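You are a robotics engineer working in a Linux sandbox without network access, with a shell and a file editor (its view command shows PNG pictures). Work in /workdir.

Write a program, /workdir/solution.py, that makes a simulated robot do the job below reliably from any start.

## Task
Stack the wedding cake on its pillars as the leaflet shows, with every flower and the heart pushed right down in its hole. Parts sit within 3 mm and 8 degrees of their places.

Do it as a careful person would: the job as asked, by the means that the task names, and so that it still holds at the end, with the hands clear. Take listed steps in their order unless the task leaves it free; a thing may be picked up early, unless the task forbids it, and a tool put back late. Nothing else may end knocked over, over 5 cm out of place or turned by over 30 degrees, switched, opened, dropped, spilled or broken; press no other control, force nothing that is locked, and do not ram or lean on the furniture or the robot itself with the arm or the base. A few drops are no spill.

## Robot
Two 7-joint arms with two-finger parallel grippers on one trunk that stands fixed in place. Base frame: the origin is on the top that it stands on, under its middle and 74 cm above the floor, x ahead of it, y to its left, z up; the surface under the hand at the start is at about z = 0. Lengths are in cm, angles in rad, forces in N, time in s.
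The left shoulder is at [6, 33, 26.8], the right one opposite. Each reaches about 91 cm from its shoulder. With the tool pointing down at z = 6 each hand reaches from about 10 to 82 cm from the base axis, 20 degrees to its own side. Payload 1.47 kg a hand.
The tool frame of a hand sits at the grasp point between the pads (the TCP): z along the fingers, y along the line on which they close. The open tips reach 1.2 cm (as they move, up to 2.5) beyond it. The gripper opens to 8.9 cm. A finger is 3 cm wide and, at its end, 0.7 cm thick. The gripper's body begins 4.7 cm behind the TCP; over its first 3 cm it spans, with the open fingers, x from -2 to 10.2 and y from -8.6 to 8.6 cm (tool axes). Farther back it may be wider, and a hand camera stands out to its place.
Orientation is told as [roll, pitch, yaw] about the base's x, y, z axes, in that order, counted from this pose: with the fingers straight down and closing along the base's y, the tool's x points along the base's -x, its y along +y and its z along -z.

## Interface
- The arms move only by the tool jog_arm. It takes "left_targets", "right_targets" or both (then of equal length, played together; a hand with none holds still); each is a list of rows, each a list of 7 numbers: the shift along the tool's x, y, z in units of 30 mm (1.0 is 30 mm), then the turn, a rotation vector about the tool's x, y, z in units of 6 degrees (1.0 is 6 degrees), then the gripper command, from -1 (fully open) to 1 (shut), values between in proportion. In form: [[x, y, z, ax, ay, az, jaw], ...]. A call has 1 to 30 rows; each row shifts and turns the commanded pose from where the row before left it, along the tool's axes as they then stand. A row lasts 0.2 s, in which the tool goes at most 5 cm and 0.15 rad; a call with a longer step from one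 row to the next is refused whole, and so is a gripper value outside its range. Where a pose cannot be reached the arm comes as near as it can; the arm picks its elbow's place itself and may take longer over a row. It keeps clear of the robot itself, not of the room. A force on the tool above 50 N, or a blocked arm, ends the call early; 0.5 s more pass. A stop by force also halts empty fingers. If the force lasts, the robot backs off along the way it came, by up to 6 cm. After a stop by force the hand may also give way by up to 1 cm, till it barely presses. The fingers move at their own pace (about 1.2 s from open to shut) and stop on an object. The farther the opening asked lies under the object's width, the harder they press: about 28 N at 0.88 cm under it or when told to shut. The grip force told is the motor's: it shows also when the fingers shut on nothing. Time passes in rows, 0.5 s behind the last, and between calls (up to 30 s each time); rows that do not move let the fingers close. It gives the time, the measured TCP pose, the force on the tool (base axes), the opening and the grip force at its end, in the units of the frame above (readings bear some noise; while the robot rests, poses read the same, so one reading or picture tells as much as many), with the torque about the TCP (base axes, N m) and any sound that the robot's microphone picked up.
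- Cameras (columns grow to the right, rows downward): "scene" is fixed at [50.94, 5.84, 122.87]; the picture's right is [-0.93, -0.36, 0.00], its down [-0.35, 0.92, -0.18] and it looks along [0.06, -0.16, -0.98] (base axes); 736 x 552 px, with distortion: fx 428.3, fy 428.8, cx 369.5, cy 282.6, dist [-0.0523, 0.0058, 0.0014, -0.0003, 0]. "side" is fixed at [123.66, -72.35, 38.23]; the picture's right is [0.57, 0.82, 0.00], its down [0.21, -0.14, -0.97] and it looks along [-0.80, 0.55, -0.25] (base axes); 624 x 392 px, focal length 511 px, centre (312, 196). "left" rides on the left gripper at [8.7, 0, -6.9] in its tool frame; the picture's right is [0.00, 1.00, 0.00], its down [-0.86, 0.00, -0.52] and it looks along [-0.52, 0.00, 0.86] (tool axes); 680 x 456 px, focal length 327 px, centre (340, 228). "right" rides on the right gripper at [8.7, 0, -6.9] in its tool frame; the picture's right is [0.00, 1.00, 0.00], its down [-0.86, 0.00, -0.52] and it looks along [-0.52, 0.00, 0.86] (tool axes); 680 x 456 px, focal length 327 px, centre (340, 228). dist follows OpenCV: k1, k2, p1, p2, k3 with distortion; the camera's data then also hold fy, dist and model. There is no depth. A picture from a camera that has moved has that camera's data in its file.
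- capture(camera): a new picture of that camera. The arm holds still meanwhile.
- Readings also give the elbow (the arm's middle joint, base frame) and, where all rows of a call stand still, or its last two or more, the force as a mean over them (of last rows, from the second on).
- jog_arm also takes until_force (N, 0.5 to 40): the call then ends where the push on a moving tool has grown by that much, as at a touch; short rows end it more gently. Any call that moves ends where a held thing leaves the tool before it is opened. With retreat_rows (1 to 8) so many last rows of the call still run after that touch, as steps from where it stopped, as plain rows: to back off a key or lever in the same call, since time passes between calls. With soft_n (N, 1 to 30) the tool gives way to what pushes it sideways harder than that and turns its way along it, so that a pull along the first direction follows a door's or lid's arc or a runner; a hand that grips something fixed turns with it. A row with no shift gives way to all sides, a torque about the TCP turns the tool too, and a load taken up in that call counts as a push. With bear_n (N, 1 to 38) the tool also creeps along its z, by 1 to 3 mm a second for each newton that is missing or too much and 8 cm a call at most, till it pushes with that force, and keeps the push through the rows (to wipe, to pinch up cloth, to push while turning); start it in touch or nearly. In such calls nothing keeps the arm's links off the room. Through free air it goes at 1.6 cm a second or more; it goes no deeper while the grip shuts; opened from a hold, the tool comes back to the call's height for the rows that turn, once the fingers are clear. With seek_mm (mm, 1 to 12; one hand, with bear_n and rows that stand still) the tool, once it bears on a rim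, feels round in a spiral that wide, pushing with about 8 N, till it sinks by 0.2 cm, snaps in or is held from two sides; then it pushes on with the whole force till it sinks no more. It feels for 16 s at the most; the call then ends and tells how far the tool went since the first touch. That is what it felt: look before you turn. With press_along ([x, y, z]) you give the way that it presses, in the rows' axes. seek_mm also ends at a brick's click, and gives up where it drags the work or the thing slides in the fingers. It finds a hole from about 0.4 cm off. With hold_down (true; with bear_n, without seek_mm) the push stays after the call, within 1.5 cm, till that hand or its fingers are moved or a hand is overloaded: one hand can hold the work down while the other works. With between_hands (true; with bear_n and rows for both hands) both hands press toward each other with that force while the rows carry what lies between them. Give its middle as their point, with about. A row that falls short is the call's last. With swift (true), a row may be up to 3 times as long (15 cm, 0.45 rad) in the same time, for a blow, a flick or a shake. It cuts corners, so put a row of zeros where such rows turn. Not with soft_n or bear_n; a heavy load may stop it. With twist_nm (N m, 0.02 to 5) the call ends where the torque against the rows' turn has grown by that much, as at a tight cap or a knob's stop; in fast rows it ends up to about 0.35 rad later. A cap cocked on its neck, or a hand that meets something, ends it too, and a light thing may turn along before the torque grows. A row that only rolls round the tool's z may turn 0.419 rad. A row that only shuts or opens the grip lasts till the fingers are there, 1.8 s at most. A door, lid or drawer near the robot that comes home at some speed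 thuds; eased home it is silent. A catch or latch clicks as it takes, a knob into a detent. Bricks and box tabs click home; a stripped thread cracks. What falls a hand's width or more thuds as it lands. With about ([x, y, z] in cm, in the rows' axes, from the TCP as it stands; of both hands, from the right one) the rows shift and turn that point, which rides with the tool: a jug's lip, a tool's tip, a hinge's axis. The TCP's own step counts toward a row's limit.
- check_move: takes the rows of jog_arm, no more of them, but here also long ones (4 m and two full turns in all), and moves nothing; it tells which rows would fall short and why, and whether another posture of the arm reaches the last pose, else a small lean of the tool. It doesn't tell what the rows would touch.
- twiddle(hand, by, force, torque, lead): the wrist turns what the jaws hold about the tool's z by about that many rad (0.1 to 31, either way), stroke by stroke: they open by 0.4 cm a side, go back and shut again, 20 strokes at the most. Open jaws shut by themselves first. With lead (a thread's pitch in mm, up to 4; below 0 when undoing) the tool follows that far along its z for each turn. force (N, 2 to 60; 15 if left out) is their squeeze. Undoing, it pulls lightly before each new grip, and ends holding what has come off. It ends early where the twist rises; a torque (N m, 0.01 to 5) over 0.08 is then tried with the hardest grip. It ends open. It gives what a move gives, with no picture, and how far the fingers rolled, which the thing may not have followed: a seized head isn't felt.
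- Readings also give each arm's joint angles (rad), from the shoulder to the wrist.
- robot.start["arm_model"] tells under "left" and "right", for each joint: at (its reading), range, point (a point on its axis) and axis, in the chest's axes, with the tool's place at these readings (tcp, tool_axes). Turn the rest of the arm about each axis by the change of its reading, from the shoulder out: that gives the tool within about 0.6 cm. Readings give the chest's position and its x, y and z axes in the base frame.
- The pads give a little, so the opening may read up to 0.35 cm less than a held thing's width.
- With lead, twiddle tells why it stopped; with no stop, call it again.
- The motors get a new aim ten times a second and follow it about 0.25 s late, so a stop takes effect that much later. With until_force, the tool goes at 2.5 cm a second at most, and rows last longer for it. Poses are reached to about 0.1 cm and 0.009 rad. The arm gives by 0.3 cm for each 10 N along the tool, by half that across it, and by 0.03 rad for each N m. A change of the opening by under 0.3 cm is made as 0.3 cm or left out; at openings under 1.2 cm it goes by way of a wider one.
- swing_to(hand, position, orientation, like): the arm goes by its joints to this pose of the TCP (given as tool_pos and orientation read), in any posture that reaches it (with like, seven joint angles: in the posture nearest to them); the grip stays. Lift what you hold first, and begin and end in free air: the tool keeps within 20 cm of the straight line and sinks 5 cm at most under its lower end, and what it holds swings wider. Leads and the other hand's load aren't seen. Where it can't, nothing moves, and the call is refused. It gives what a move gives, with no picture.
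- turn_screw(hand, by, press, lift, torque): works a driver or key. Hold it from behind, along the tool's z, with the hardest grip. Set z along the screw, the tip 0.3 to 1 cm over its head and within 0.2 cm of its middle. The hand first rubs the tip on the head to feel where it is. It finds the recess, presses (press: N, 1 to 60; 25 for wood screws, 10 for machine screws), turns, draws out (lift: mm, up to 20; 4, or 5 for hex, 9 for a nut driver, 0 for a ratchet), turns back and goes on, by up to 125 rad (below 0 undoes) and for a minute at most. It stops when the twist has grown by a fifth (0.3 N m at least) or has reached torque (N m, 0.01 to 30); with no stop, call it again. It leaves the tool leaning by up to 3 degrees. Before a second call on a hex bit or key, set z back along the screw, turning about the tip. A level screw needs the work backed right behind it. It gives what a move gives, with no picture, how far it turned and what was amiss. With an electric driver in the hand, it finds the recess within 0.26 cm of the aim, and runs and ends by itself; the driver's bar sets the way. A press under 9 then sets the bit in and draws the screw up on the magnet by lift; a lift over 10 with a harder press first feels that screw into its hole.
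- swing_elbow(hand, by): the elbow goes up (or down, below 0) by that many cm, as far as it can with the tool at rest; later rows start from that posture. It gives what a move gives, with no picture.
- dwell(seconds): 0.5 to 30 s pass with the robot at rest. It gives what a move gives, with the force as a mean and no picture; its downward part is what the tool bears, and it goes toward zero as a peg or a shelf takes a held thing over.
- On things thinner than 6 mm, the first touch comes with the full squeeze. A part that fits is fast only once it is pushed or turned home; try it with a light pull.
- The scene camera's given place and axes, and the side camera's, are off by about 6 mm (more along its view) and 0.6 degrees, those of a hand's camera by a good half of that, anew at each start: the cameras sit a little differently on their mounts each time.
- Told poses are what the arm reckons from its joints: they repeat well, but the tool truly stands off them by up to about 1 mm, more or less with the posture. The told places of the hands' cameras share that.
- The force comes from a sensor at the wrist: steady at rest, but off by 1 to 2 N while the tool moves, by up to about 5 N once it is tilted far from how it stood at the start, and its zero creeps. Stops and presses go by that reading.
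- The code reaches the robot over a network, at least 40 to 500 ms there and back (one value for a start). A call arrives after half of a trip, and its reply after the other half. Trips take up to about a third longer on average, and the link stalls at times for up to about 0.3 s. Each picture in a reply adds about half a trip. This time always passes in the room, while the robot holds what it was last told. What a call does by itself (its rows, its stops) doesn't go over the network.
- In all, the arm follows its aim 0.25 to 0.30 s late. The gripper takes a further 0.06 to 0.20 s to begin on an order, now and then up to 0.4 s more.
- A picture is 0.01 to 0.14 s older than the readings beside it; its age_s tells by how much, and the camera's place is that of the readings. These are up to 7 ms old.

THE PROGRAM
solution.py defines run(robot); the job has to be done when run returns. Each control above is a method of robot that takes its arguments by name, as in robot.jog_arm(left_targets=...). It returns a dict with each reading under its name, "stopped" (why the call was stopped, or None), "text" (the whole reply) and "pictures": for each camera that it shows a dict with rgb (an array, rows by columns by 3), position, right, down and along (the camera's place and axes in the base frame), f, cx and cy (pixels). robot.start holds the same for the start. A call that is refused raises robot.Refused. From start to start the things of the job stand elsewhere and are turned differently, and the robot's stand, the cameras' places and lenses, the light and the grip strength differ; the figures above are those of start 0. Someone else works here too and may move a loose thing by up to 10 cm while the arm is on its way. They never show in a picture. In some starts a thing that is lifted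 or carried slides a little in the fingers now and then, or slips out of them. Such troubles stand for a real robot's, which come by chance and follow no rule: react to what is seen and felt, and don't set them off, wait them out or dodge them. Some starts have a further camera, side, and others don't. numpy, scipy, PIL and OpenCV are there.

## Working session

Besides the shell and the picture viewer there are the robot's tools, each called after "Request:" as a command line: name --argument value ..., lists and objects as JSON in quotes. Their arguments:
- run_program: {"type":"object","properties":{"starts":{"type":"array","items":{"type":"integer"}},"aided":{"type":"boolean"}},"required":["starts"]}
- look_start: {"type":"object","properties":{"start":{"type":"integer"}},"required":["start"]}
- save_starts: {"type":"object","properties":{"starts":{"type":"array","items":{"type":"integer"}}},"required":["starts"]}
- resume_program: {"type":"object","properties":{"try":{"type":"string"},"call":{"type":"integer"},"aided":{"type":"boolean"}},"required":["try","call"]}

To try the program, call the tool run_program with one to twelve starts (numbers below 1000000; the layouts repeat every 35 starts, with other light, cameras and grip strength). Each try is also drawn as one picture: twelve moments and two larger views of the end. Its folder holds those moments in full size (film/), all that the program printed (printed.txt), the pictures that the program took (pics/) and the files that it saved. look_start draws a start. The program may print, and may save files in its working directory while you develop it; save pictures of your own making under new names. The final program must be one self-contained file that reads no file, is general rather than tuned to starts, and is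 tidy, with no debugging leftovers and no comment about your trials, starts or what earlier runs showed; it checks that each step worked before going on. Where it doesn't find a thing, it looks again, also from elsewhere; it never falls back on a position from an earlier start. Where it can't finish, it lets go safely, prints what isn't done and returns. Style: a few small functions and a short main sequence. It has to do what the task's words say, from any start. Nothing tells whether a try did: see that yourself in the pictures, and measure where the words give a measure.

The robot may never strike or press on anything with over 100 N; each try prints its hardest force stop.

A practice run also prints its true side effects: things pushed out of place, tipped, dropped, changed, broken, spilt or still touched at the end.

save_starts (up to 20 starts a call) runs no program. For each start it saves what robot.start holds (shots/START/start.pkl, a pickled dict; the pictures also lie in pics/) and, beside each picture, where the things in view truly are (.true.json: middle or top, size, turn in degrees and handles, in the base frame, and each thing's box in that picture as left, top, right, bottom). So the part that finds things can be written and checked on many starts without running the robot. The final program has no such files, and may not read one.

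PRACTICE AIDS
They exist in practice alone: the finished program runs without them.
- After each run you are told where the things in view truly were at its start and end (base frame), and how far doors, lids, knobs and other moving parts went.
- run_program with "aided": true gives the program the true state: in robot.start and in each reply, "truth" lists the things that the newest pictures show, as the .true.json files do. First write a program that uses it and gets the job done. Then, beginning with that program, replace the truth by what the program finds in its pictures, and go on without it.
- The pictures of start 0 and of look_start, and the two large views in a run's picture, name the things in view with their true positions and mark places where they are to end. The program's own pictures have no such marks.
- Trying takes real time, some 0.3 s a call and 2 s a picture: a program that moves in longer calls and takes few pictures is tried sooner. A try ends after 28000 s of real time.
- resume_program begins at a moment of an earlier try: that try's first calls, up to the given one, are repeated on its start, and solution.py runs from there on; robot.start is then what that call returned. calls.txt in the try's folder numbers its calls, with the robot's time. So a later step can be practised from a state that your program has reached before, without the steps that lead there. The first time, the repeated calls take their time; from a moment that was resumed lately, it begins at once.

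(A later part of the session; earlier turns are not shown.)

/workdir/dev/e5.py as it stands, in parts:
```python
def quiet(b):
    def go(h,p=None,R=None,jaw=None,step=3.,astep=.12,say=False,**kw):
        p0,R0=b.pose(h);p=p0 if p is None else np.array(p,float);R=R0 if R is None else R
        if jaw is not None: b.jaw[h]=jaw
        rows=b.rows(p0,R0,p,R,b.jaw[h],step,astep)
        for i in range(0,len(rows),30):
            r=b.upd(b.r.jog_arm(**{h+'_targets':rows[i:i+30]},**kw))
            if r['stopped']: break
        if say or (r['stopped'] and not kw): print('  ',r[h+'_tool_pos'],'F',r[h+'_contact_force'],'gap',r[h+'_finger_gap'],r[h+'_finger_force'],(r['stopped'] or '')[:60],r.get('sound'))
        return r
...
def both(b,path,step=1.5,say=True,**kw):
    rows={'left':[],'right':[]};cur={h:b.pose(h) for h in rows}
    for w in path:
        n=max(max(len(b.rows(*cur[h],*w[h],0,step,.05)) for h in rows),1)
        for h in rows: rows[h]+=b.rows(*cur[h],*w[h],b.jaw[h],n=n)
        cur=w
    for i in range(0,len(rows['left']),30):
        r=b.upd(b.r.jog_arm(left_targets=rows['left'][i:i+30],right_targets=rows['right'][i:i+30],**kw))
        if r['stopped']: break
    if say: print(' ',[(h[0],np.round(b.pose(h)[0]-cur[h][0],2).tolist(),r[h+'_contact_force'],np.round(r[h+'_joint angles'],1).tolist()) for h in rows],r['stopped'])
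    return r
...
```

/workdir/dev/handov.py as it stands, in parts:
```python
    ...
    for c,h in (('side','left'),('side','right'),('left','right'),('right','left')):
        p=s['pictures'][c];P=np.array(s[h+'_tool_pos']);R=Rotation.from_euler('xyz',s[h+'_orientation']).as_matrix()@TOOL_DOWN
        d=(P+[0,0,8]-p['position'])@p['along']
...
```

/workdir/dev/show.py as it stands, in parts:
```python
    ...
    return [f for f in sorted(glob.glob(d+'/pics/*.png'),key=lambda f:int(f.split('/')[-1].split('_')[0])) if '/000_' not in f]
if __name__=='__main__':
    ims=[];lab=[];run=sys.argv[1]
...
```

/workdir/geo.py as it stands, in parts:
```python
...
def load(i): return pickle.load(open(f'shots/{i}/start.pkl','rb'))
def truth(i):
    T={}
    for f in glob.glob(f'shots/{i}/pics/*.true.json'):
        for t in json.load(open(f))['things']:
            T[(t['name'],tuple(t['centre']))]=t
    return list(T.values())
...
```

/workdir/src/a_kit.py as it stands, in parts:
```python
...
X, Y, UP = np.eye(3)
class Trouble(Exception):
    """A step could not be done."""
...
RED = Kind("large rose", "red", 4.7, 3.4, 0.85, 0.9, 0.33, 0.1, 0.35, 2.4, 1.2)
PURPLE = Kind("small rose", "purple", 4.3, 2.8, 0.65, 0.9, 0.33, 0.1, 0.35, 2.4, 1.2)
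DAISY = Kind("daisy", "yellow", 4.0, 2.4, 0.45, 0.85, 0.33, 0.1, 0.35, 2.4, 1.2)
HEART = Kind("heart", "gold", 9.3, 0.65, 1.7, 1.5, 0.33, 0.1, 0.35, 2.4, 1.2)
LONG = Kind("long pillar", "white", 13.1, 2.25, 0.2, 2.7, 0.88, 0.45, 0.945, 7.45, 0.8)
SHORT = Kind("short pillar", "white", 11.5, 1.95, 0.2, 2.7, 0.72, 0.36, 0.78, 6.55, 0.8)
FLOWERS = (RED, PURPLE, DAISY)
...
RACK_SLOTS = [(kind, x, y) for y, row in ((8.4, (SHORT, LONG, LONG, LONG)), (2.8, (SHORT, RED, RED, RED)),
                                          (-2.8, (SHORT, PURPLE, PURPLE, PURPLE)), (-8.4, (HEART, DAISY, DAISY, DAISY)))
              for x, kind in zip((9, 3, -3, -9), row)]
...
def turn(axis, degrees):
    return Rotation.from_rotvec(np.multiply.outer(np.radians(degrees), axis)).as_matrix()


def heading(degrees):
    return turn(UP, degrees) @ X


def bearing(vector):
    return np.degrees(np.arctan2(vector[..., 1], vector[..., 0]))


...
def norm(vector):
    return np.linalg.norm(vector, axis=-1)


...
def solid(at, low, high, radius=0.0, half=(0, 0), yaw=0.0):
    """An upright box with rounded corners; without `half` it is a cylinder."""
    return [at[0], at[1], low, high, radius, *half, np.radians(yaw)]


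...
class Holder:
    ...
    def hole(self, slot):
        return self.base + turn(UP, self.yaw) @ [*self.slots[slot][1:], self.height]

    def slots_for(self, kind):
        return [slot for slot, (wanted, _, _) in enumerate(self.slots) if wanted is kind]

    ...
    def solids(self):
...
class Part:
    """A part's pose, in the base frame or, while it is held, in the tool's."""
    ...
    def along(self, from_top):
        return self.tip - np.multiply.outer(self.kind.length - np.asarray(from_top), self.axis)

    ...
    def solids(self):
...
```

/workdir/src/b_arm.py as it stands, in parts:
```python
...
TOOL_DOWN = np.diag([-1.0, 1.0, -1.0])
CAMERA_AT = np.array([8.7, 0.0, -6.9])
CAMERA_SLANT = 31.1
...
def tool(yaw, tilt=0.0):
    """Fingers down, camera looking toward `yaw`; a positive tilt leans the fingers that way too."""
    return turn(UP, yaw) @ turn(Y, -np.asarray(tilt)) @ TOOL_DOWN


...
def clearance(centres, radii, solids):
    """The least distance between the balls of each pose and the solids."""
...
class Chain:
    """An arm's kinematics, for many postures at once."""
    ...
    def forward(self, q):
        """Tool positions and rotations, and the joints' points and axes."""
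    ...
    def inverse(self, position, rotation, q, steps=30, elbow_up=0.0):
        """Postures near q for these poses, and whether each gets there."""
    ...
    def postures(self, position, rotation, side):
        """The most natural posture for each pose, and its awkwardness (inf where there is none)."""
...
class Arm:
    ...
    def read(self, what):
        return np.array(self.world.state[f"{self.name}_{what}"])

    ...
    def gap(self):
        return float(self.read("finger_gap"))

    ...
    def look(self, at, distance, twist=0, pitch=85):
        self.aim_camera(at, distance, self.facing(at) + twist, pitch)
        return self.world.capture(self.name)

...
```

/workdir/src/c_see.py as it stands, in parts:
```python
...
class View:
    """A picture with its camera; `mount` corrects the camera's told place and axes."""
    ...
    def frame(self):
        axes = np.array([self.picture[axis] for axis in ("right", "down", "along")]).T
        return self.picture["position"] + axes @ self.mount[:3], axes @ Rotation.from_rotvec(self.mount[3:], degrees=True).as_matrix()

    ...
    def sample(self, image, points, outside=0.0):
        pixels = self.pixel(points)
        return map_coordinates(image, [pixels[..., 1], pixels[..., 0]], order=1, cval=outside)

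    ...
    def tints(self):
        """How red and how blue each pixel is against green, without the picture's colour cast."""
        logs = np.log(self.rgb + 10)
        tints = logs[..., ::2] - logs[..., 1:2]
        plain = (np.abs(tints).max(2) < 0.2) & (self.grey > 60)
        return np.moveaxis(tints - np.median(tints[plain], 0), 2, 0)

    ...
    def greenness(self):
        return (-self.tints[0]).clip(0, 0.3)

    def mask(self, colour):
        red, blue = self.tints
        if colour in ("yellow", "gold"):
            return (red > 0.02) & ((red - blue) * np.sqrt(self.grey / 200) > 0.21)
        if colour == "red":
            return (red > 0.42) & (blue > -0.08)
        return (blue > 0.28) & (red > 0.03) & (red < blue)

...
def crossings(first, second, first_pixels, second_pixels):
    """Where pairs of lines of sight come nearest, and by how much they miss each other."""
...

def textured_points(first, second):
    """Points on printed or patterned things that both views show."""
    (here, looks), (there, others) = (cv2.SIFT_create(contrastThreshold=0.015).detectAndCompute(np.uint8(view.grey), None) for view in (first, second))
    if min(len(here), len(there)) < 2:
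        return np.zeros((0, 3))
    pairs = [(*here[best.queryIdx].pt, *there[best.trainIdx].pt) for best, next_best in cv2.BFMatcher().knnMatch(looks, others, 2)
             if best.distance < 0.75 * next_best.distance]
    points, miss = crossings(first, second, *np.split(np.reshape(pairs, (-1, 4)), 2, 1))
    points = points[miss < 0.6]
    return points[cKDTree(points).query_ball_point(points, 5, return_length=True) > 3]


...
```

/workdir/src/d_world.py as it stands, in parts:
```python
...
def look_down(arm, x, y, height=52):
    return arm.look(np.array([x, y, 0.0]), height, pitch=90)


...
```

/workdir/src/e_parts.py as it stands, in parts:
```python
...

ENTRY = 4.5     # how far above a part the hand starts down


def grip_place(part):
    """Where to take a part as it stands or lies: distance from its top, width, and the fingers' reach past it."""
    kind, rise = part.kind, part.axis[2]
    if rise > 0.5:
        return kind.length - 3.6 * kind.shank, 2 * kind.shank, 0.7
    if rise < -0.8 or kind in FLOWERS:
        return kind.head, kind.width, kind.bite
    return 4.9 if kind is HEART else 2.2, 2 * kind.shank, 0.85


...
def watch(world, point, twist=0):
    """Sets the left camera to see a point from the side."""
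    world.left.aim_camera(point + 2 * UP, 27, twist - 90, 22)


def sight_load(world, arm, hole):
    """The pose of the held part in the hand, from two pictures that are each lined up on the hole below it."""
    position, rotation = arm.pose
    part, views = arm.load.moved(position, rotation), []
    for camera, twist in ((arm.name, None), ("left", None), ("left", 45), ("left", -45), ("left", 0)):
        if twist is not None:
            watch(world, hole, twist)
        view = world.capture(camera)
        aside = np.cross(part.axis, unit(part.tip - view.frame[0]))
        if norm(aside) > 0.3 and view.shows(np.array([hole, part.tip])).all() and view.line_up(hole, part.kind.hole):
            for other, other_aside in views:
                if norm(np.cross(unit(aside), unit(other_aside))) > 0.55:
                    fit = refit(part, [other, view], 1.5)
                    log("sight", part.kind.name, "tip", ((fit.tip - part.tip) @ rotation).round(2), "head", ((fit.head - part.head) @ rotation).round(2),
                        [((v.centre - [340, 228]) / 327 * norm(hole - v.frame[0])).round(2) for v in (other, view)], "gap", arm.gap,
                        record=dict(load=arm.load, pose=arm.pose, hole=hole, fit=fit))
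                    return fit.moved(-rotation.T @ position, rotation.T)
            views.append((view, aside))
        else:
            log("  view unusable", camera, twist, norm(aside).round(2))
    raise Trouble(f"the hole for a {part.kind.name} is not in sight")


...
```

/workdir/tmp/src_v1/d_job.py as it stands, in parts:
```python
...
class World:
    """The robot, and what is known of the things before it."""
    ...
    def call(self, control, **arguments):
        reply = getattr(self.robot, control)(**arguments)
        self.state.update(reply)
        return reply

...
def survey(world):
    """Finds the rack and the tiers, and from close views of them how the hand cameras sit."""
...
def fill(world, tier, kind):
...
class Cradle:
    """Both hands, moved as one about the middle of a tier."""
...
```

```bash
    path, hands = reach_for(world, tier, below)
    if hands.move(path[:1], 0.8, until_force=5):
        raise Trouble(f"a hand met something beside the {tier.name}")
    empty = hands.weight()
    hands.move(path[:1], SQUEEZE, 0.3)
    hands.move([path[0] + [0, 0, 1.5, 0]], SQUEEZE, 0.4)
    weight = hands.weight() - empty
    if weight < 0.7:
        raise Trouble(f"the {tier.name} did not come up")
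    hands.move(path[1:-1], SQUEEZE)
    station = set_down(hands, path[-1], weight)
    hands.move([station - [0, 0, 0.2, 0]], 1.2, 0.3)
    hands.move([station + [0, 0, 10, 0]], 2.0)
    world.fixed.append(solid(tier.base, 0, STAND_TOP, 0.8 * tier.radius))
    tier.base, tier.yaw = path[-1, :3], tier.yaw + path[-1, 3]
    world.right.park()
    remeasure(world, tier, world.left)
    log("  placed off", (tier.base - path[-1, :3]).round(2), round(wrap(tier.yaw - below.yaw, 120), 1), "weight", weight)


'''
t=t.replace("CRADLE_GAP = 5.0\n","CRADLE_GAP = 5.0\nSQUEEZE = -0.3      # how far outside the plate's rim the fingers are aimed while they carry it\n")
open('/workdir/src/f_tiers.py','w').write(t)
open('/workdir/src/g_run.py','w').write('''def run(robot):
    world = World(robot)
    bottom, middle, top = world.tiers
    try:
        survey(world)
        log("survey", [(h.base[:2].round(2), round(h.yaw, 1)) for h in (world.rack, *world.tiers)], set(range(16)) - world.rack.filled, record=dict(mounts=world.mounts))
        for tier, below, kinds in ((bottom, None, (RED, LONG)), (middle, bottom, (PURPLE, SHORT)), (top, middle, (DAISY, HEART))):
            if below:
                stack(world, tier, below)
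            watch(world, tier.base + tier.height * UP)
            for kind in kinds:
                fill(world, tier, kind)
        world.right.park()
        world.left.park()
    except Trouble as trouble:
        log("TROUBLE", str(trouble), say=True, record=dump(world))
        for camera in ("left", "right", "scene"):
            world.capture(camera)


''')
E
mv src/d_job.py tmp/; sed -i 's/from scipy.spatial import cKDTree/from scipy.spatial import Delaunay, cKDTree/' src/a_kit.py
cat > build.sh <<'E'
#!/bin/bash
cd /workdir && cat src/[a-g]_*.py src/z_dev.py "$@" > solution.py && python3 -m py_compile solution.py
E
cat > src/z_dev.py <<'E'
import pickle as _pickle
import time as _time
_LOG = {"calls": 0, "t": 0, "records": [], "shots": 0, "began": _time.time(), "truth": None}
np.set_printoptions(suppress=True, legacy="1.25")
_plain_call = World.call


def _counted(self, control, **arguments):
    try:
        reply = _plain_call(self, control, **arguments)
    except self.robot.Refused as error:
        log("REFUSED", control, str(error)[:150], np.round(arguments.get("position", 0), 1), np.round(arguments.get("like", 0), 2))
        raise
    _LOG["calls"] += 1
    _LOG["shots"] += control == "capture"
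    _LOG["t"] = reply.get("t")
    if control == "capture" and reply.get("truth") is not None:
        _LOG["records"].append((_LOG["shots"], ("truth",), reply["truth"]))
    if reply.get("stopped") and "changed by as much as was asked" not in reply["stopped"]:
        log("STOPPED", control, reply["stopped"][:200], "gap", reply.get("right_finger_gap"), "load", bool(self.right.load))
    if reply.get("sound"):
        log("SOUND", reply["sound"], say=True)
    return reply


World.call = _counted


def dump(world):
    return dict(state={k: v for k, v in world.state.items() if k != "pictures"}, holders=[(h.base, h.yaw, h.front, set(h.filled)) for h in (world.rack, *world.tiers)],
                fixed=list(world.fixed), mounts=world.mounts, asked=(world.left.asked, world.right.asked), load=world.right.load, loose=list(world.loose))


def _plain(v):
    return dict(vars(v), kind=v.kind.name) if isinstance(v, Part) else [_plain(x) for x in v] if isinstance(v, list) else v


def log(*words, record=None, say=False):
    stamp = f"[{_LOG['calls']}|p{_LOG['shots']}|{_LOG['t']:.0f}s|{(_time.time() - _LOG['began']) / 60:.0f}m]"
    with open("log.txt", "a") as file:
        print(stamp, *words, file=file)
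    if say:
        print(stamp, *words)
    if record is not None:
        _LOG["records"].append((_LOG["shots"], tuple(map(str, words[:2])), {k: _plain(v) for k, v in record.items()}))
        _pickle.dump(_LOG["records"], open("records.pkl", "wb"))
E
./build.sh; python3 - <<'E'
import sys;sys.path.insert(0,'/workdir')
import geo,json,glob
for i in (4,7,8,1,2,9):
    for t in geo.truth(i):
        if t['centre'][2]<2.6 or t.get('tilt'): print(i,t)
E
```

```text
2 {'name': 'large sugar rose', 'centre': [62.4, -44.0, 2.4], 'size': [3.4, 3.3, 4.7], 'yaw': -38.0, 'tilt': 0, 'foot_top_z': [0.0, 4.7], 'box': [3, 225, 42, 249]}
```

```bash
cd /workdir && python3 - <<'E'
def sub(path, old, new, count=1):
    s=open(path).read(); assert old in s, (path, old[:60]); open(path,'w').write(s.replace(old,new,count))
sub('src/c_see.py','return (-self.tints[0]).clip(0, 0.3)','return (-self.tints.max(0)).clip(0, 0.3)')
sub('src/c_see.py','''def textured_points(''','''def heads(first, second, kind):
    """Places where both views show a patch of the colour and size of this kind's head."""
    patches = []
    for view in (first, second):
        _, _, stats, middles = cv2.connectedComponentsWithStats(cv2.morphologyEx(np.uint8(view.mask(kind.colour)), cv2.MORPH_CLOSE, np.ones((5, 5))))
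        patches.append(np.c_[middles, np.sqrt(stats[:, 4] / np.pi)][1:][stats[1:, 4] > 15])
    pairs = np.reshape(list(product(*patches)), (-1, 2, 3))
    points, miss = crossings(first, second, pairs[:, 0, :2], pairs[:, 1, :2])
    sizes = np.array([pairs[:, k, 2] * ((points - view.frame[0]) @ view.frame[1][:, 2]) / view.focal[0] for k, view in enumerate((first, second))])
    sizes /= 1.8 if kind is HEART else kind.width / 2
    return points[(miss < 0.9) & (sizes.min(0) > 0.35) & (sizes.max(0) < 1.4) & (points[:, 2] > -0.5)]


def flower_at(head, kind, views):
    """The pose of the flower whose head is about here, or None if it shows no stem."""
    rise = np.linspace(-1, 1, 1500)
    axes = heading(137.5 * np.arange(len(rise))) * np.sqrt(1 - rise ** 2)[:, None] + np.outer(rise, UP)
    stems = head + axes[:, None] * np.linspace(kind.head + 0.8, kind.length - kind.head, 8)[:, None]
    green = sum(np.sqrt(view.sample(cv2.dilate(view.greenness, np.ones((3, 3))), stems).mean(1)) for view in views) * (stems[:, -1, 2] > -0.5)
    best = green.argmax()
    log("  stem", kind.name, head.round(2), axes[best].round(2), green[best].round(2))
    if green[best] > 0.35:
        return refit(Part(kind, stems[best, -1], axes[best], X), views, 0.8)


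def textured_points(''')
sub('src/e_parts.py','''def grip_place(part):''','''def spot_loose(world, views):
    """Notes roughly where flowers lie about."""
    known = [piece for piece in world.fixed[1:] + [piece for holder in (world.rack, *world.tiers) for piece in holder.solids()]]
    for kind, pair in product(FLOWERS, combinations(views, 2)):
        for head in heads(*pair, kind):
            if clearance(head[None], 0.3, known) > 0 and all(norm(head - part.head) > 1.8 for part in world.loose):
                world.loose.append(Part(kind, head - (kind.length - kind.head) * UP, -UP, X))


def examine(world, arm, rough):
    """Looks closely at a loose part; gives its pose, or None if it is not there."""
    views = [arm.look(rough.head, 21, twist, pitch) for twist, pitch in ((-110, 50), (0, 88), (110, 50))]
    near = [head for pair in combinations(views, 2) for head in heads(*pair, rough.kind) if norm(head - rough.head) < 2.2]
    part = flower_at(np.mean(near, 0), rough.kind, views) if near else None
    log("examine", rough.kind.name, np.round(near, 1).tolist(), part and (part.head.round(2), part.axis.round(2)), record=dict(rough=rough, part=part))
    return part


def find(world, arm, kind):
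    """Finds a part that is not in the rack."""
    views = []
    for lookout in (None, *SEARCH):
        if lookout:
            views.append(look_down(arm, *lookout, 46))
            spot_loose(world, views)
            log("spotted", [(part.kind.name, part.head.round(1)) for part in world.loose])
        for rough in sorted((part for part in world.loose if part.kind is kind), key=lambda part: part.head[2]):
            part = examine(world, arm, rough)
            world.loose.remove(rough)
            if part:
                world.loose.append(part)
                return part
    raise Trouble(f"a {kind.name} is nowhere to be seen")


def grip_place(part):''')
sub('src/e_parts.py','''ENTRY = 4.5 ''','''SEARCH = [(66, -12), (66, -32), (52, -22), (36, -16), (46, 10), (60, -48), (26, 6)]
ENTRY = 4.5 ''')
E
./build.sh
cat > dev/mock.py <<'E'
# kinematic stand-in for the robot: checks planning only
exec(open('/workdir/dev/offline.py').read())
import os;os.chdir('/workdir')
class Fake:
    class Refused(Exception): pass
    def __init__(s,i):
        s.start=geo.load(i);s.ch={n:Chain(s.start,n) for n in('left','right')};s.q={n:np.array(s.start[n+'_joint angles']) for n in s.ch}
        s.gap={n:8.87 for n in s.ch};s.block=0;s.t=0;s.cpu=time.process_time();s.notes=[];s.w=0
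        for c in s.ch.values():
            c.low[3]=0.05;c.low[6],c.high[6]=-3,3;c.high[0]=3
    def pose(s,n): return [v[0] for v in s.ch[n].forward(s.q[n][None])[:2]]
    def reply(s,dt,stopped=None):
        now=time.process_time();s.t+=dt+.3+now-s.cpu;s.cpu=now;r=dict(stopped=stopped,t=s.t)
        for n in s.ch:
            p,R=s.pose(n);r.update({n+'_tool_pos':p,n+'_orientation':Rotation.from_matrix(R@TOOL_DOWN).as_euler('xyz'),n+'_joint angles':s.q[n],n+'_finger_gap':s.gap[n],n+'_finger_force':0,n+'_contact_force':np.array([0,0,-s.w])})
        return r
    def swing_to(s,hand,position,orientation,like):
        R=Rotation.from_euler('xyz',orientation).as_matrix()@TOOL_DOWN
        q,ok=s.ch[hand].inverse(np.array([position]),R[None],np.array([like]),10)
        if not ok[0]: raise s.Refused('no ik')
        d=np.abs(q[0]-s.q[hand]).max();s.q[hand]=q[0];return s.reply(1+d*1.1)
    def jog_arm(s,left_targets=None,right_targets=None,**g):
        dt=.5
        for n,rows in(('left',left_targets),('right',right_targets)):
            if not rows: continue
            p,R=s.pose(n);dt=.5
            for r in rows:
                p=p+R@np.array(r[:3])*3;R=R@Rotation.from_rotvec(np.array(r[3:6])*6,degrees=True).as_matrix()
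                q,ok=s.ch[n].inverse(p[None],R[None],s.q[n][None],6);s.q[n]=q[0];dt+=max(.2,norm(np.array(r[:3]))*3/2.5*('until_force' in g))
                if not ok[0]: s.notes.append(f'short {n} {p.round()}')
                want=(1-r[6])*8.87/2
                if n=='right' and want>s.block+.3 and s.gap[n]<=s.block+.01: s.block=0
                new=max(want,s.block*(n=='right'));dt+=abs(new-s.gap[n])*.14+.4*(abs(new-s.gap[n])>.1);s.gap[n]=new
        return s.reply(dt)
    def dwell(s,seconds): return s.reply(seconds+.5)
    def capture(s,camera):
        p,R=s.pose(camera);A=R@turn(Y,-CAMERA_SLANT)
        return dict(s.reply(.2),pictures={camera:dict(rgb=np.zeros((456,680,3),np.uint8)[:],f=327,cx=340,cy=228,position=p+R@CAMERA_AT,right=A[:,1],down=-A[:,0],along=A[:,2])})
def layout(i):
    T={t['name']:t for t in geo.truth(i)};return [(np.array(T[n]['centre'][:2]),T[n]['yaw']) for n in('bottom cake tier','middle cake tier','top cake tier')]
LEAF=[solid(np.array([37,-34])+u*np.array([21,-32])+v*np.array([-.836,-.548])*16,0,v*26+3,4.5) for u in np.linspace(0,1,9) for v in np.linspace(.15,.95,4)]
def mock(i,strays=(),main=None):
    """strays: (slot, x, y, pose) with pose 'up','inv' or a direction in degrees"""
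    G=globals();r=Fake(i);L=layout(i);off={10:(-3.6,-3.5),16:(-3.6,-3.5),18:(-3.6,-3.5),29:(-3.6,-3.5),31:(-3.6,-3.5),21:(-7.1,0)}.get(i,(0,0))
    true=[]
    for slot,x,y,how in strays:
        k=RACK_SLOTS[slot][0]
        a=-UP if how=='up' else UP if how=='inv' else (heading(how)*np.cos(.31)-UP*np.sin(.31) if k in FLOWERS else heading(how))
        hz=k.length-k.head if how=='up' else k.head if how=='inv' else k.width/2 if k is not HEART else .45
        true.append(Part(k,np.array([x,y,hz])+a*(k.length-k.head),a,UP if k is HEART else X))
    def locate_holders(w):
        look_down(w.right,56,-20);look_down(w.left,29,14);G['W']=w
        w.rack.base=np.array([65.05+off[0],-28.28+off[1],0]);w.rack.yaw=135
        for t,(c,y),z in zip(w.tiers,L,(0,4,4)): t.base=np.array([*c,z]);t.yaw=y%120
        return []
    def map_leaflet(w):
        x,y,_=w.right.shoulder;[look_down(w.right,x+a,y+b,58) for a,b in((40,-18),(36,-5))];w.fixed+=LEAF
    def occupancy(h,v): return set(h.filled),({s[0] for s in strays} if not h.plate else set(range(len(h.slots))))-(set(h.filled) if h.plate else set())
    def spot_loose(w,views):
        if len(views)>1:
            while true: w.loose.append(true.pop())
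    def heads(a,b,kind): return [p.head for p in G['W'].loose if p.kind is kind]
    def flower_at(head,kind,views):
        p=min(G['W'].loose,key=lambda p:norm(p.head-head));a=p.axis
        if abs(a[2])<.6 and kind in FLOWERS:
            a=heading(bearing(a))*np.cos(.31)-UP*np.sin(.31);return Part(kind,np.array([*p.head[:2],kind.width/2])+a*(kind.length-kind.head),a,X)
        return Part(kind,p.tip.copy(),a,p.face)
    real_pick=G.setdefault('REAL_PICK',G['pick'])
    def pick(w,arm,part,solids):
        f=arm.fingers
        def fingers(g):
            if g<grip_place(part)[1]: r.block=grip_place(part)[1]
            f(g)
        arm.fingers=fingers
        try: real_pick(w,arm,part,solids)
        finally: del arm.fingers
    ws=iter([0,4,4,4]*9);Cradle.weight=lambda s:(s.world.call('dwell',seconds=.5),next(ws))[1]
    View.has=lambda s,p:p.kind is not HEART or p.tip[2]<20;View.coloured=lambda s,p:1.;View.line_up=lambda s,h,r:True
    real_press=G.setdefault('REAL_PRESS',G['press'])
    lines=[]
    def log(*w,record=None,say=False): lines.append(f'{r.t:.0f}s '+' '.join(map(str,w)))
    G.update(locate_holders=locate_holders,map_leaflet=map_leaflet,occupancy=occupancy,refine=lambda *a:None,locate=lambda *a:True,spot_loose=spot_loose,heads=heads,flower_at=flower_at,
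             refit=lambda p,v,r:p,pick=pick,log=log,dump=lambda w:None,press=lambda *a:real_press(*a) or True)
    World.call=_plain_call
    t=time.process_time()
    try: (main or run)(r)
    except Exception as e:
        import traceback;lines.append('CRASH '+traceback.format_exc()[-600:])
    return lines,r,time.process_time()-t
if __name__=='__main__':
    for i in map(int,sys.argv[1:]):
        lines,r,t=mock(i)
        print(i,f'sim {r.t:.0f} cpu {t:.0f}',r.notes[:3],[l for l in lines if any(k in l for k in('RETRY','TROUBLE','CRASH','unusable'))],flush=True)
    if len(sys.argv)==2: print('\n'.join(l[:170] for l in lines))
E
python3 dev/mock.py 0 | head -120
```

```text
0 sim 552 cpu 18 [] []
43s survey [(array([ 65.05, -28.28]), 135), (array([47.6, -6.6]), 18.0), (array([24.1,  8. ]), 22.0), (array([24.3, 28.3]), 22.0)] set()
53s before pick large rose seen True 1.0 cost 0.0 axis [0. 0. 1.] z [ 0.  0. -1.]
57s   gripped 3.4 0 [0 0 0]
63s sight large rose tip [0. 0. 0.] head [0. 0. 0.] [array([0., 0.]), array([0., 0.])] gap 3.4
67s   push 3 depth 2.9 of 2.4 False [0 0 0] 3.4
70s   after True 1.0
75s before pick large rose seen True 1.0 cost 0.0 axis [0. 0. 1.] z [ 0.  0. -1.]
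79s   gripped 3.4 0 [0 0 0]
86s sight large rose tip [0. 0. 0.] head [0. 0. 0.] [array([0., 0.]), array([0., 0.])] gap 3.4
89s   push 3 depth 2.9 of 2.4 False [0 0 0] 3.4
93s   after True 1.0
97s before pick large rose seen True 1.0 cost 0.0 axis [0. 0. 1.] z [ 0.  0. -1.]
101s   gripped 3.4 0 [0 0 0]
107s sight large rose tip [0. 0. 0.] head [0. 0. 0.] [array([0., 0.]), array([0., 0.])] gap 3.4
111s   push 3 depth 2.9 of 2.4 False [0 0 0] 3.4
114s   after True 1.0
120s before pick long pillar seen True 1.0 cost 0.0 axis [0. 0. 1.] z [ 0.  0. -1.]
124s   gripped 2.25 0 [0 0 0]
130s sight long pillar tip [0. 0. 0.] head [0. 0. 0.] [array([0., 0.]), array([0., 0.])] gap 2.25
136s   push 3 depth 7.95 of 7.45 False [0 0 0] 2.25
139s   after True 1.0
143s before pick long pillar seen True 1.0 cost 0.0 axis [0. 0. 1.] z [ 0.  0. -1.]
148s   gripped 2.25 0 [0 0 0]
153s sight long pillar tip [0. 0. 0.] head [0. 0. 0.] [array([0., 0.]), array([0., 0.])] gap 2.25
159s   push 3 depth 7.95 of 7.45 False [0 0 0] 2.25
163s   after True 1.0
167s before pick long pillar seen True 1.0 cost 0.0 axis [0. 0. 1.] z [ 0.  0. -1.]
171s   gripped 2.25 0 [0 0 0]
179s sight long pillar tip [0. 0. 0.] head [0. 0. 0.] [array([0., 0.]), array([0., 0.])] gap 2.25
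185s   push 3 depth 7.95 of 7.45 False [0 0 0] 2.25
188s   after True 1.0
192s below [47.6 -6.6  0. ] 18.0 {0, 1, 2, 3, 4, 5}
192s carry middle tier [24.1  8.   4. ] spin -4.0 [(45.0, array([ 0.5, -0.2, -0. ,  2.5,  0.2,  1.1,  1.1])), (225.0, array([ 1.4, -0.4, -0.1,  2.8, -0.4,  0.5,  0.9]))]
243s   placed off [0. 0. 0.] 0.0 weight 4
250s before pick small rose seen True 1.0 cost 0.0 axis [0. 0. 1.] z [ 0.  0. -1.]
254s   gripped 2.8 0 [0 0 0]
261s sight small rose tip [0. 0. 0.] head [0. 0. 0.] [array([0., 0.]), array([0., 0.])] gap 2.8
265s   push 3 depth 2.9 of 2.4 False [0 0 0] 2.8
268s   after True 1.0
272s before pick small rose seen True 1.0 cost 0.0 axis [0. 0. 1.] z [ 0.  0. -1.]
276s   gripped 2.8 0 [0 0 0]
283s sight small rose tip [0. 0. 0.] head [0. 0. 0.] [array([0., 0.]), array([0., 0.])] gap 2.8
286s   push 3 depth 2.9 of 2.4 False [0 0 0] 2.8
289s   after True 1.0
294s before pick small rose seen True 1.0 cost 0.0 axis [0. 0. 1.] z [ 0.  0. -1.]
298s   gripped 2.8 0 [0 0 0]
304s sight small rose tip [0. 0. 0.] head [0. 0. 0.] [array([0., 0.]), array([0., 0.])] gap 2.8
307s   push 3 depth 2.9 of 2.4 False [0 0 0] 2.8
311s   after True 1.0
316s before pick short pillar seen True 1.0 cost 0.0 axis [0. 0. 1.] z [ 0.  0. -1.]
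320s   gripped 1.95 0 [0 0 0]
327s sight short pillar tip [0. 0. 0.] head [0. 0. 0.] [array([0., 0.]), array([0., 0.])] gap 1.95
332s   push 3 depth 7.05 of 6.55 False [0 0 0] 1.95
336s   after True 1.0
340s before pick short pillar seen True 1.0 cost 0.0 axis [0. 0. 1.] z [ 0.  0. -1.]
344s   gripped 1.95 0 [0 0 0]
350s sight short pillar tip [0. 0. 0.] head [0. 0. 0.] [array([0., 0.]), array([0., 0.])] gap 1.95
356s   push 3 depth 7.05 of 6.55 False [0 0 0] 1.95
359s   after True 1.0
364s before pick short pillar seen True 1.0 cost 0.0 axis [0. 0. 1.] z [ 0.  0. -1.]
368s   gripped 1.95 0 [0 0 0]
374s sight short pillar tip [0. 0. 0.] head [0. 0. 0.] [array([0., 0.]), array([0., 0.])] gap 1.95
380s   push 3 depth 7.05 of 6.55 False [0 0 0] 1.95
383s   after True 1.0
387s below [47.6  -6.6  14.35] 18.0 {0, 1, 2, 3, 4, 5}
387s carry top tier [24.3 28.3  4. ] spin -4.0 [(50.0, array([-0.3, -0.4, -0. ,  2.7,  0.2,  1.2,  0.5])), (230.0, array([ 1.3,  0.3,  0.1,  2.1, -0.4,  0.5,  0.8]))]
441s   placed off [0. 0. 0.] 0.0 weight 4
449s before pick daisy seen True 1.0 cost 0.0 axis [0. 0. 1.] z [ 0.  0. -1.]
453s   gripped 2.4 0 [0 0 0]
461s sight daisy tip [0. 0. 0.] head [0. 0. 0.] [array([0., 0.]), array([0., 0.])] gap 2.4
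464s   push 3 depth 2.9 of 2.4 False [0 0 0] 2.4
467s   after True 1.0
472s before pick daisy seen True 1.0 cost 0.0 axis [0. 0. 1.] z [ 0.  0. -1.]
476s   gripped 2.4 0 [0 0 0]
482s sight daisy tip [0. 0. 0.] head [0. 0. 0.] [array([0., 0.]), array([0., 0.])] gap 2.4
486s   push 3 depth 2.9 of 2.4 False [0 0 0] 2.4
489s   after True 1.0
494s before pick daisy seen True 1.0 cost 0.0 axis [0. 0. 1.] z [ 0.  0. -1.]
498s   gripped 2.4 0 [0 0 0]
505s sight daisy tip [0. 0. 0.] head [0. 0. 0.] [array([0., 0.]), array([0., 0.])] gap 2.4
508s   push 3 depth 2.9 of 2.4 False [0 0 0] 2.4
511s   after True 1.0
517s before pick heart seen True 1.0 cost 0.25 axis [0. 0. 1.] z [ 0.  0. -1.]
522s   gripped 0.65 0 [0 0 0]
529s sight heart tip [0. 0. 0.] head [0. 0. 0.] [array([0., 0.]), array([0., 0.])] gap 0.65
533s   push 3 depth 2.9 of 2.4 False [0 0 0] 0.65
536s   after False 1.0
544s   press 4 proud -0.6
```

```bash
cd /workdir && cat > dev/mock_strays.py <<'E'
import sys
args=sys.argv[1:];sys.argv=['x'];__name__='m'
exec(open('/workdir/dev/mock.py').read())
def stage(kind,keep):
    def main(robot):
        w=World(robot);survey(w);b,m,t=w.tiers;order=[(b,RED),(b,LONG),(m,PURPLE),(m,SHORT),(t,DAISY),(t,HEART)]
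        for tier,k in order:
            if k in(PURPLE,DAISY):
                below=w.tiers[w.tiers.index(tier)-1];w.fixed.append(solid(tier.base,0,4,tier.radius*.8));tier.base=np.array([*b.base[:2],below.part(5).along(0)[2]]);tier.yaw=b.yaw
            if k is kind: break
            tier.filled|=set(tier.slots_for(k));w.rack.filled-=set(w.rack.slots_for(k))
        w.rack.filled-=set(w.rack.slots_for(kind))
        slots=sorted(tier.slots_for(kind),key=lambda s:tier.hole(s)[1]);keep_=keep%len(slots);tier.filled|=set(slots[:keep_]);tier.slots_for=lambda k:[slots[keep_]]
        r=robot
        for n in ('left','right'):
            arm=getattr(w,n);at=arm.shoulder+[34,-arm.side*3,12];r.q[n]=arm.chain.postures(at[None],tool(180)[None],arm.side)[0][0]
        w.call('dwell',seconds=0);watch(w,tier.base+tier.height*UP);robot.t=0
        try: fill(w,tier,kind)
        except Trouble as e: log('TROUBLE',e)
    return main
rng=np.random.default_rng(int(args[1]) if len(args)>1 else 0)
cases={'lying':[(int(rng.integers(35)),15,*p,int(d)) for p in((81.4,-26.2),(78,-20),(74,-14)) for d in range(0,360,45)],
 'inv':[(1,15,80,-24,'inv'),(5,15,76,-17,'inv'),(15,15,78,-20,'inv'),(18,15,77,-22,'inv'),(11,11,72.6,-7.8,'inv'),(17,11,70,-8,'inv'),(32,11,74.6,-9,'inv'),(33,11,72,-8,'inv'),(21,11,66,-8,'inv')],
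 'up':[(2,7,62.4,-44,'up'),(27,7,62,-44,'up'),(22,11,62,-44,'up'),(22,11,52.2,-21.5,'up'),(9,15,77,-20,'up'),(10,15,74,-22,'up'),(26,15,81,-26,'up')],
 'red':[(int(rng.integers(35)),7,*p,int(d)) for p in((60,-46),(68,-8),(36,-20)) for d in range(0,360,90)],
 'pillar':[(int(rng.integers(35)),s,*p,int(d)) for s in (1,0) for p in((68,-6),(34,-20)) for d in range(0,360,90)]+[(0,12,68,-8,d) for d in range(0,360,90)]}[args[0]]
for n,(i,slot,x,y,how) in enumerate(cases):
    lines,r,t=mock(i,[(slot,x,y,how)],stage(RACK_SLOTS[slot][0],n))
    print((i,slot,x,y,how),f'sim {r.t:.0f} cpu {t:.0f}',r.notes[:2],' | '.join(l.split('cost')[-1][:110] if 'CRASH' not in l else l for l in lines if any(k in l for k in('RETRY','TROUBLE','CRASH','unusable','before','laid','push'))).replace('False [0 0 0]',''),flush=True)
E
(python3 dev/mock_strays.py lying > tmp/a.txt 2>&1 &  python3 dev/mock_strays.py inv > tmp/b.txt 2>&1; python3 dev/mock_strays.py up >> tmp/b.txt 2>&1; wait); cut -c1-330 tmp/a.txt tmp/b.txt
```

```text
(29, 15, 81.4, -26.2, 0) sim 52 cpu 2 []  1.72 axis [0.53 0.   0.85] z [ 0.65  0.   -0.76] | 41s   push 3 depth 1.49 of 1.49  2.4
(22, 15, 81.4, -26.2, 45) sim 119 cpu 5 []  4.42 axis [-0.83  0.    0.56] z [ 0.18  0.22 -0.96] | 42s laid down [ 22.  -22.    1.4] [-0.86  0.5  -0.1 ] tilt 28.0 drop 0.15 |  3.57 axis [-0.74 -0.    0.67] z [-0.37  0.19 -0.91] | 74s laid down [ 22. -22.   2.] [ 0.76  0.44 -0.48] tilt 13.0 drop 0.15 |  3.7 axis [-0.95 -0.    0.31
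(17, 15, 81.4, -26.2, 90) sim 102 cpu 5 [] 18s RETRY Trouble('the right hand has no room or reach there') | 37s RETRY Trouble('the right hand has no room or reach there') | 57s RETRY Trouble('the right hand has no room or reach there') | 76s RETRY Trouble('the right hand has no room or reach there') | 96s RETRY Trouble('the righ
(9, 15, 81.4, -26.2, 135) sim 102 cpu 4 [] 18s RETRY Trouble('the right hand has no room or reach there') | 37s RETRY Trouble('the right hand has no room or reach there') | 57s RETRY Trouble('the right hand has no room or reach there') | 76s RETRY Trouble('the right hand has no room or reach there') | 96s RETRY Trouble('the righ
(10, 15, 81.4, -26.2, 180) sim 46 cpu 2 []  1.87 axis [-1.   -0.    0.03] z [ 0.27  0.   -0.96] | 43s   push 3 depth 2.9 of 2.4  2.4
(1, 15, 81.4, -26.2, 225) sim 42 cpu 2 []  2.23 axis [-1.   -0.    0.03] z [ 0.17  0.22 -0.96] | 39s   push 3 depth 2.9 of 2.4  2.4
(2, 15, 81.4, -26.2, 270) sim 102 cpu 4 [] 18s RETRY Trouble('the right hand has no room or reach there') | 37s RETRY Trouble('the right hand has no room or reach there') | 56s RETRY Trouble('the right hand has no room or reach there') | 76s RETRY Trouble('the right hand has no room or reach there') | 95s RETRY Trouble('the righ
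(0, 15, 81.4, -26.2, 315) sim 102 cpu 5 [] 18s RETRY Trouble('the right hand has no room or reach there') | 37s RETRY Trouble('the right hand has no room or reach there') | 57s RETRY Trouble('the right hand has no room or reach there') | 76s RETRY Trouble('the right hand has no room or reach there') | 95s RETRY Trouble('the righ
(6, 15, 78, -20, 0) sim 97 cpu 5 [] 17s RETRY Trouble('the right hand has no room or reach there') | 35s RETRY Trouble('the right hand has no room or reach there') | 53s RETRY Trouble('the right hand has no room or reach there') | 72s RETRY Trouble('the right hand has no room or reach there') | 90s RETRY Trouble('the right hand 
(28, 15, 78, -20, 45) sim 67 cpu 2 []  3.87 axis [-0.83  0.    0.56] z [ 0.18  0.22 -0.96] | 38s   view unusable right None 0.15 | 56s   push 3 depth 1.83 of 1.83  2.4
(22, 15, 78, -20, 90) sim 55 cpu 2 []  4.4 axis [-1.    0.    0.03] z [ 0.21 -0.26 -0.94] | 41s   push 3 depth 1.81 of 1.81  2.4
(31, 15, 78, -20, 135) sim 44 cpu 2 []  2.23 axis [-1.    0.    0.03] z [ 0.17 -0.22 -0.96] | 41s   push 3 depth 2.9 of 2.4  2.4
(17, 15, 78, -20, 180) sim 42 cpu 2 []  1.73 axis [-0.98 -0.    0.17] z [ 0.14  0.   -0.99] | 39s   push 3 depth 2.9 of 2.4  2.4
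(21, 15, 78, -20, 225) sim 44 cpu 2 []  2.09 axis [-0.98 -0.    0.17] z [ 0.07  0.12 -0.99] | 41s   push 3 depth 2.9 of 2.4  2.4
(33, 15, 78, -20, 270) sim 41 cpu 2 []  3.3 axis [-0.95 -0.    0.31] z [ 0.2  -0.01 -0.98] | 37s   push 3 depth 2.9 of 2.4  2.4
(25, 15, 78, -20, 315) sim 124 cpu 5 []  3.87 axis [-0.83 -0.    0.56] z [ 0.18 -0.22 -0.96] | 35s   view unusable right None 0.15 | 43s RETRY Trouble('the hole for a daisy is not in sight') | 54s   view unusable right None 0.15 | 61s RETRY Trouble('the hole for a daisy is not in sight') | 72s   view unusable right None 0.15 | 8
(22, 15, 74, -14, 0) sim 95 cpu 5 [] 16s RETRY Trouble('the right hand has no room or reach there') | 34s RETRY Trouble('the right hand has no room or reach there') | 52s RETRY Trouble('the right hand has no room or reach there') | 70s RETRY Trouble('the right hand has no room or reach there') | 88s RETRY Trouble('the right hand
(19, 15, 74, -14, 45) sim 44 cpu 2 []  2.46 axis [-0.95  0.    0.31] z [-0.02  0.03 -1.  ] | 40s   push 3 depth 2.9 of 2.4  2.4
(19, 15, 74, -14, 90) sim 48 cpu 2 []  2.25 axis [-0.95 -0.    0.31] z [-0.05  0.   -1.  ] | 44s   push 3 depth 2.9 of 2.4  2.4
(32, 15, 74, -14, 135) sim 46 cpu 2 []  1.96 axis [-0.95  0.    0.31] z [-0.03 -0.02 -1.  ] | 43s   push 3 depth 2.9 of 2.4  2.4
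(9, 15, 74, -14, 180) sim 62 cpu 3 []  1.74 axis [-0.95 -0.    0.31] z [-0.  0. -1.] | 45s   push 3 depth 1.71 of 1.71  2.4
(28, 15, 74, -14, 225) sim 56 cpu 2 []  2.1 axis [-0.95 -0.    0.31] z [-0.03  0.02 -1.  ] | 40s   push 3 depth 1.71 of 1.71  2.4
(23, 15, 74, -14, 270) sim 42 cpu 2 []  2.25 axis [-0.95  0.    0.31] z [-0.05 -0.   -1.  ] | 39s   push 3 depth 2.9 of 2.4  2.4
(0, 15, 74, -14, 315) sim 41 cpu 2 []  2.46 axis [-0.95 -0.    0.31] z [-0.02 -0.03 -1.  ] | 38s   push 3 depth 2.9 of 2.4  2.4
(1, 15, 80, -24, 'inv') sim 56 cpu 4 []  2.05 axis [ 0.53  0.   -0.85] z [ 0.37  0.37 -0.85] | 29s RETRY Trouble('the right hand has no room or reach there') | 35s RETRY Trouble('the right hand has no room or reach there') | 40s RETRY Trouble('the right hand has no room or reach there') | 45s RETRY Trouble('the right hand has no
(5, 15, 76, -17, 'inv') sim 82 cpu 4 []  0.85 axis [ 0.83  0.   -0.56] z [ 0.59  0.59 -0.56] | 41s laid down [ 26.  -22.    1.4] [0.85 0.49 0.19] tilt 23.0 drop 0.15 |  3.7 axis [-0.95 -0.    0.31] z [ 0.12 -0.19 -0.97] | 78s   push 3 depth 2.9 of 2.4  2.4
(15, 15, 78, -20, 'inv') sim 74 cpu 3 []  1.25 axis [ 0.74  0.   -0.67] z [ 0.53  0.53 -0.67] | 39s laid down [ 26.  -22.    1.4] [ 0.97 -0.    0.24] tilt 28.0 drop 0.15 |  3.94 axis [-0.95 -0.    0.31] z [ 0.01 -0.25 -0.97] | 71s   push 3 depth 2.9 of 2.4  2.4
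(18, 15, 77, -22, 'inv') sim 104 cpu 4 []  0.77 axis [ 0.83  0.   -0.56] z [ 0.72  0.41 -0.56] | 39s laid down [ 22.  -26.    1.5] [ 0.99 -0.    0.1 ] tilt 28.0 drop 0.33 |  3.64 axis [-0.9  -0.    0.44] z [ 0.14 -0.   -0.99] | 75s   view unusable right None 0.25 | 92s   push 3 depth 1.7 of 1.7  2.4
(11, 11, 72.6, -7.8, 'inv') sim 90 cpu 4 []  1.5 axis [ 0.74  0.   -0.67] z [ 0.    0.74 -0.67] | 39s laid down [ 18.  -14.    1.5] [0.84 0.49 0.24] tilt 28.0 drop 0.15 |  3.38 axis [-0.9  -0.    0.44] z [ 0.11  0.09 -0.99] | 75s   view unusable right None 0.21 | 86s   push 3 depth 2.9 of 2.4  2.8
(17, 11, 70, -8, 'inv') sim 107 cpu 4 []  1.18 axis [ 0.83  0.   -0.56] z [-0.21  0.8  -0.56] | 39s laid down [ 18.  -14.    1.6] [0.49 0.85 0.19] tilt 23.0 drop 0.15 |  3.36 axis [-0.9   0.    0.44] z [ 0.04  0.14 -0.99] | 76s   view unusable right None 0.24 | 92s   push 3 depth 1.77 of 1.77  2.8
(32, 11, 74.6, -9, 'inv') sim 100 cpu 3 []  1.1 axis [ 0.83  0.   -0.56] z [ 0.    0.83 -0.56] | 39s laid down [ 22.  -18.    1.5] [0.49 0.85 0.19] tilt 23.0 drop 0.15 |  3.36 axis [-0.9  -0.    0.44] z [ 0.04  0.14 -0.99] | 75s   view unusable right None 0.24 | 83s   push 3 depth 1.77 of 1.77  2.8
(33, 11, 72, -8, 'inv') sim 88 cpu 3 []  1.18 axis [ 0.83  0.   -0.56] z [-0.21  0.8  -0.56] | 40s laid down [ 18.  -14.    1.5] [0.85 0.49 0.19] tilt 23.0 drop 0.15 |  3.38 axis [-0.9   0.    0.44] z [ 0.11  0.09 -0.99] | 73s   view unusable right None 0.21 | 84s   push 3 depth 2.9 of 2.4  2.8
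(21, 11, 66, -8, 'inv') sim 100 cpu 4 []  0.78 axis [ 0.9   0.   -0.44] z [-0.23  0.87 -0.44] | 42s laid down [ 14.  -18.    1.5] [0.49 0.84 0.22] tilt 13.0 drop 0.15 |  3.47 axis [-0.95 -0.    0.31] z [ 0.18 -0.09 -0.98] | 83s   push 3 depth 1.87 of 1.87  2.8
(2, 7, 62.4, -44, 'up') sim 43 cpu 3 []  0.25 axis [0. 0. 1.] z [ 0.  0. -1.] | 40s   push 3 depth 2.9 of 2.4  3.4
(27, 7, 62, -44, 'up') sim 44 cpu 3 []  0.25 axis [0. 0. 1.] z [ 0.  0. -1.] | 40s   push 3 depth 2.9 of 2.4  3.4
(22, 11, 62, -44, 'up') sim 39 cpu 2 []  0.25 axis [0. 0. 1.] z [ 0.  0. -1.] | 36s   push 3 depth 2.9 of 2.4  2.8
(22, 11, 52.2, -21.5, 'up') sim 43 cpu 2 []  0.25 axis [0. 0. 1.] z [ 0.  0. -1.] | 40s   push 3 depth 2.9 of 2.4  2.8
(9, 15, 77, -20, 'up') sim 41 cpu 2 ['short right [ 77. -20.  10.]']  0.25 axis [0. 0. 1.] z [ 0.  0. -1.] | 37s   push 3 depth 2.9 of 2.4  2.4
(10, 15, 74, -22, 'up') sim 40 cpu 2 []  0.0 axis [0. 0. 1.] z [ 0.  0. -1.] | 37s   push 3 depth 2.9 of 2.4  2.4
(26, 15, 81, -26, 'up') sim 48 cpu 2 []  1.45 axis [-0.21  0.    0.98] z [ 0.15  0.15 -0.98] | 38s   push 3 depth 2.24 of 2.24  2.4
```

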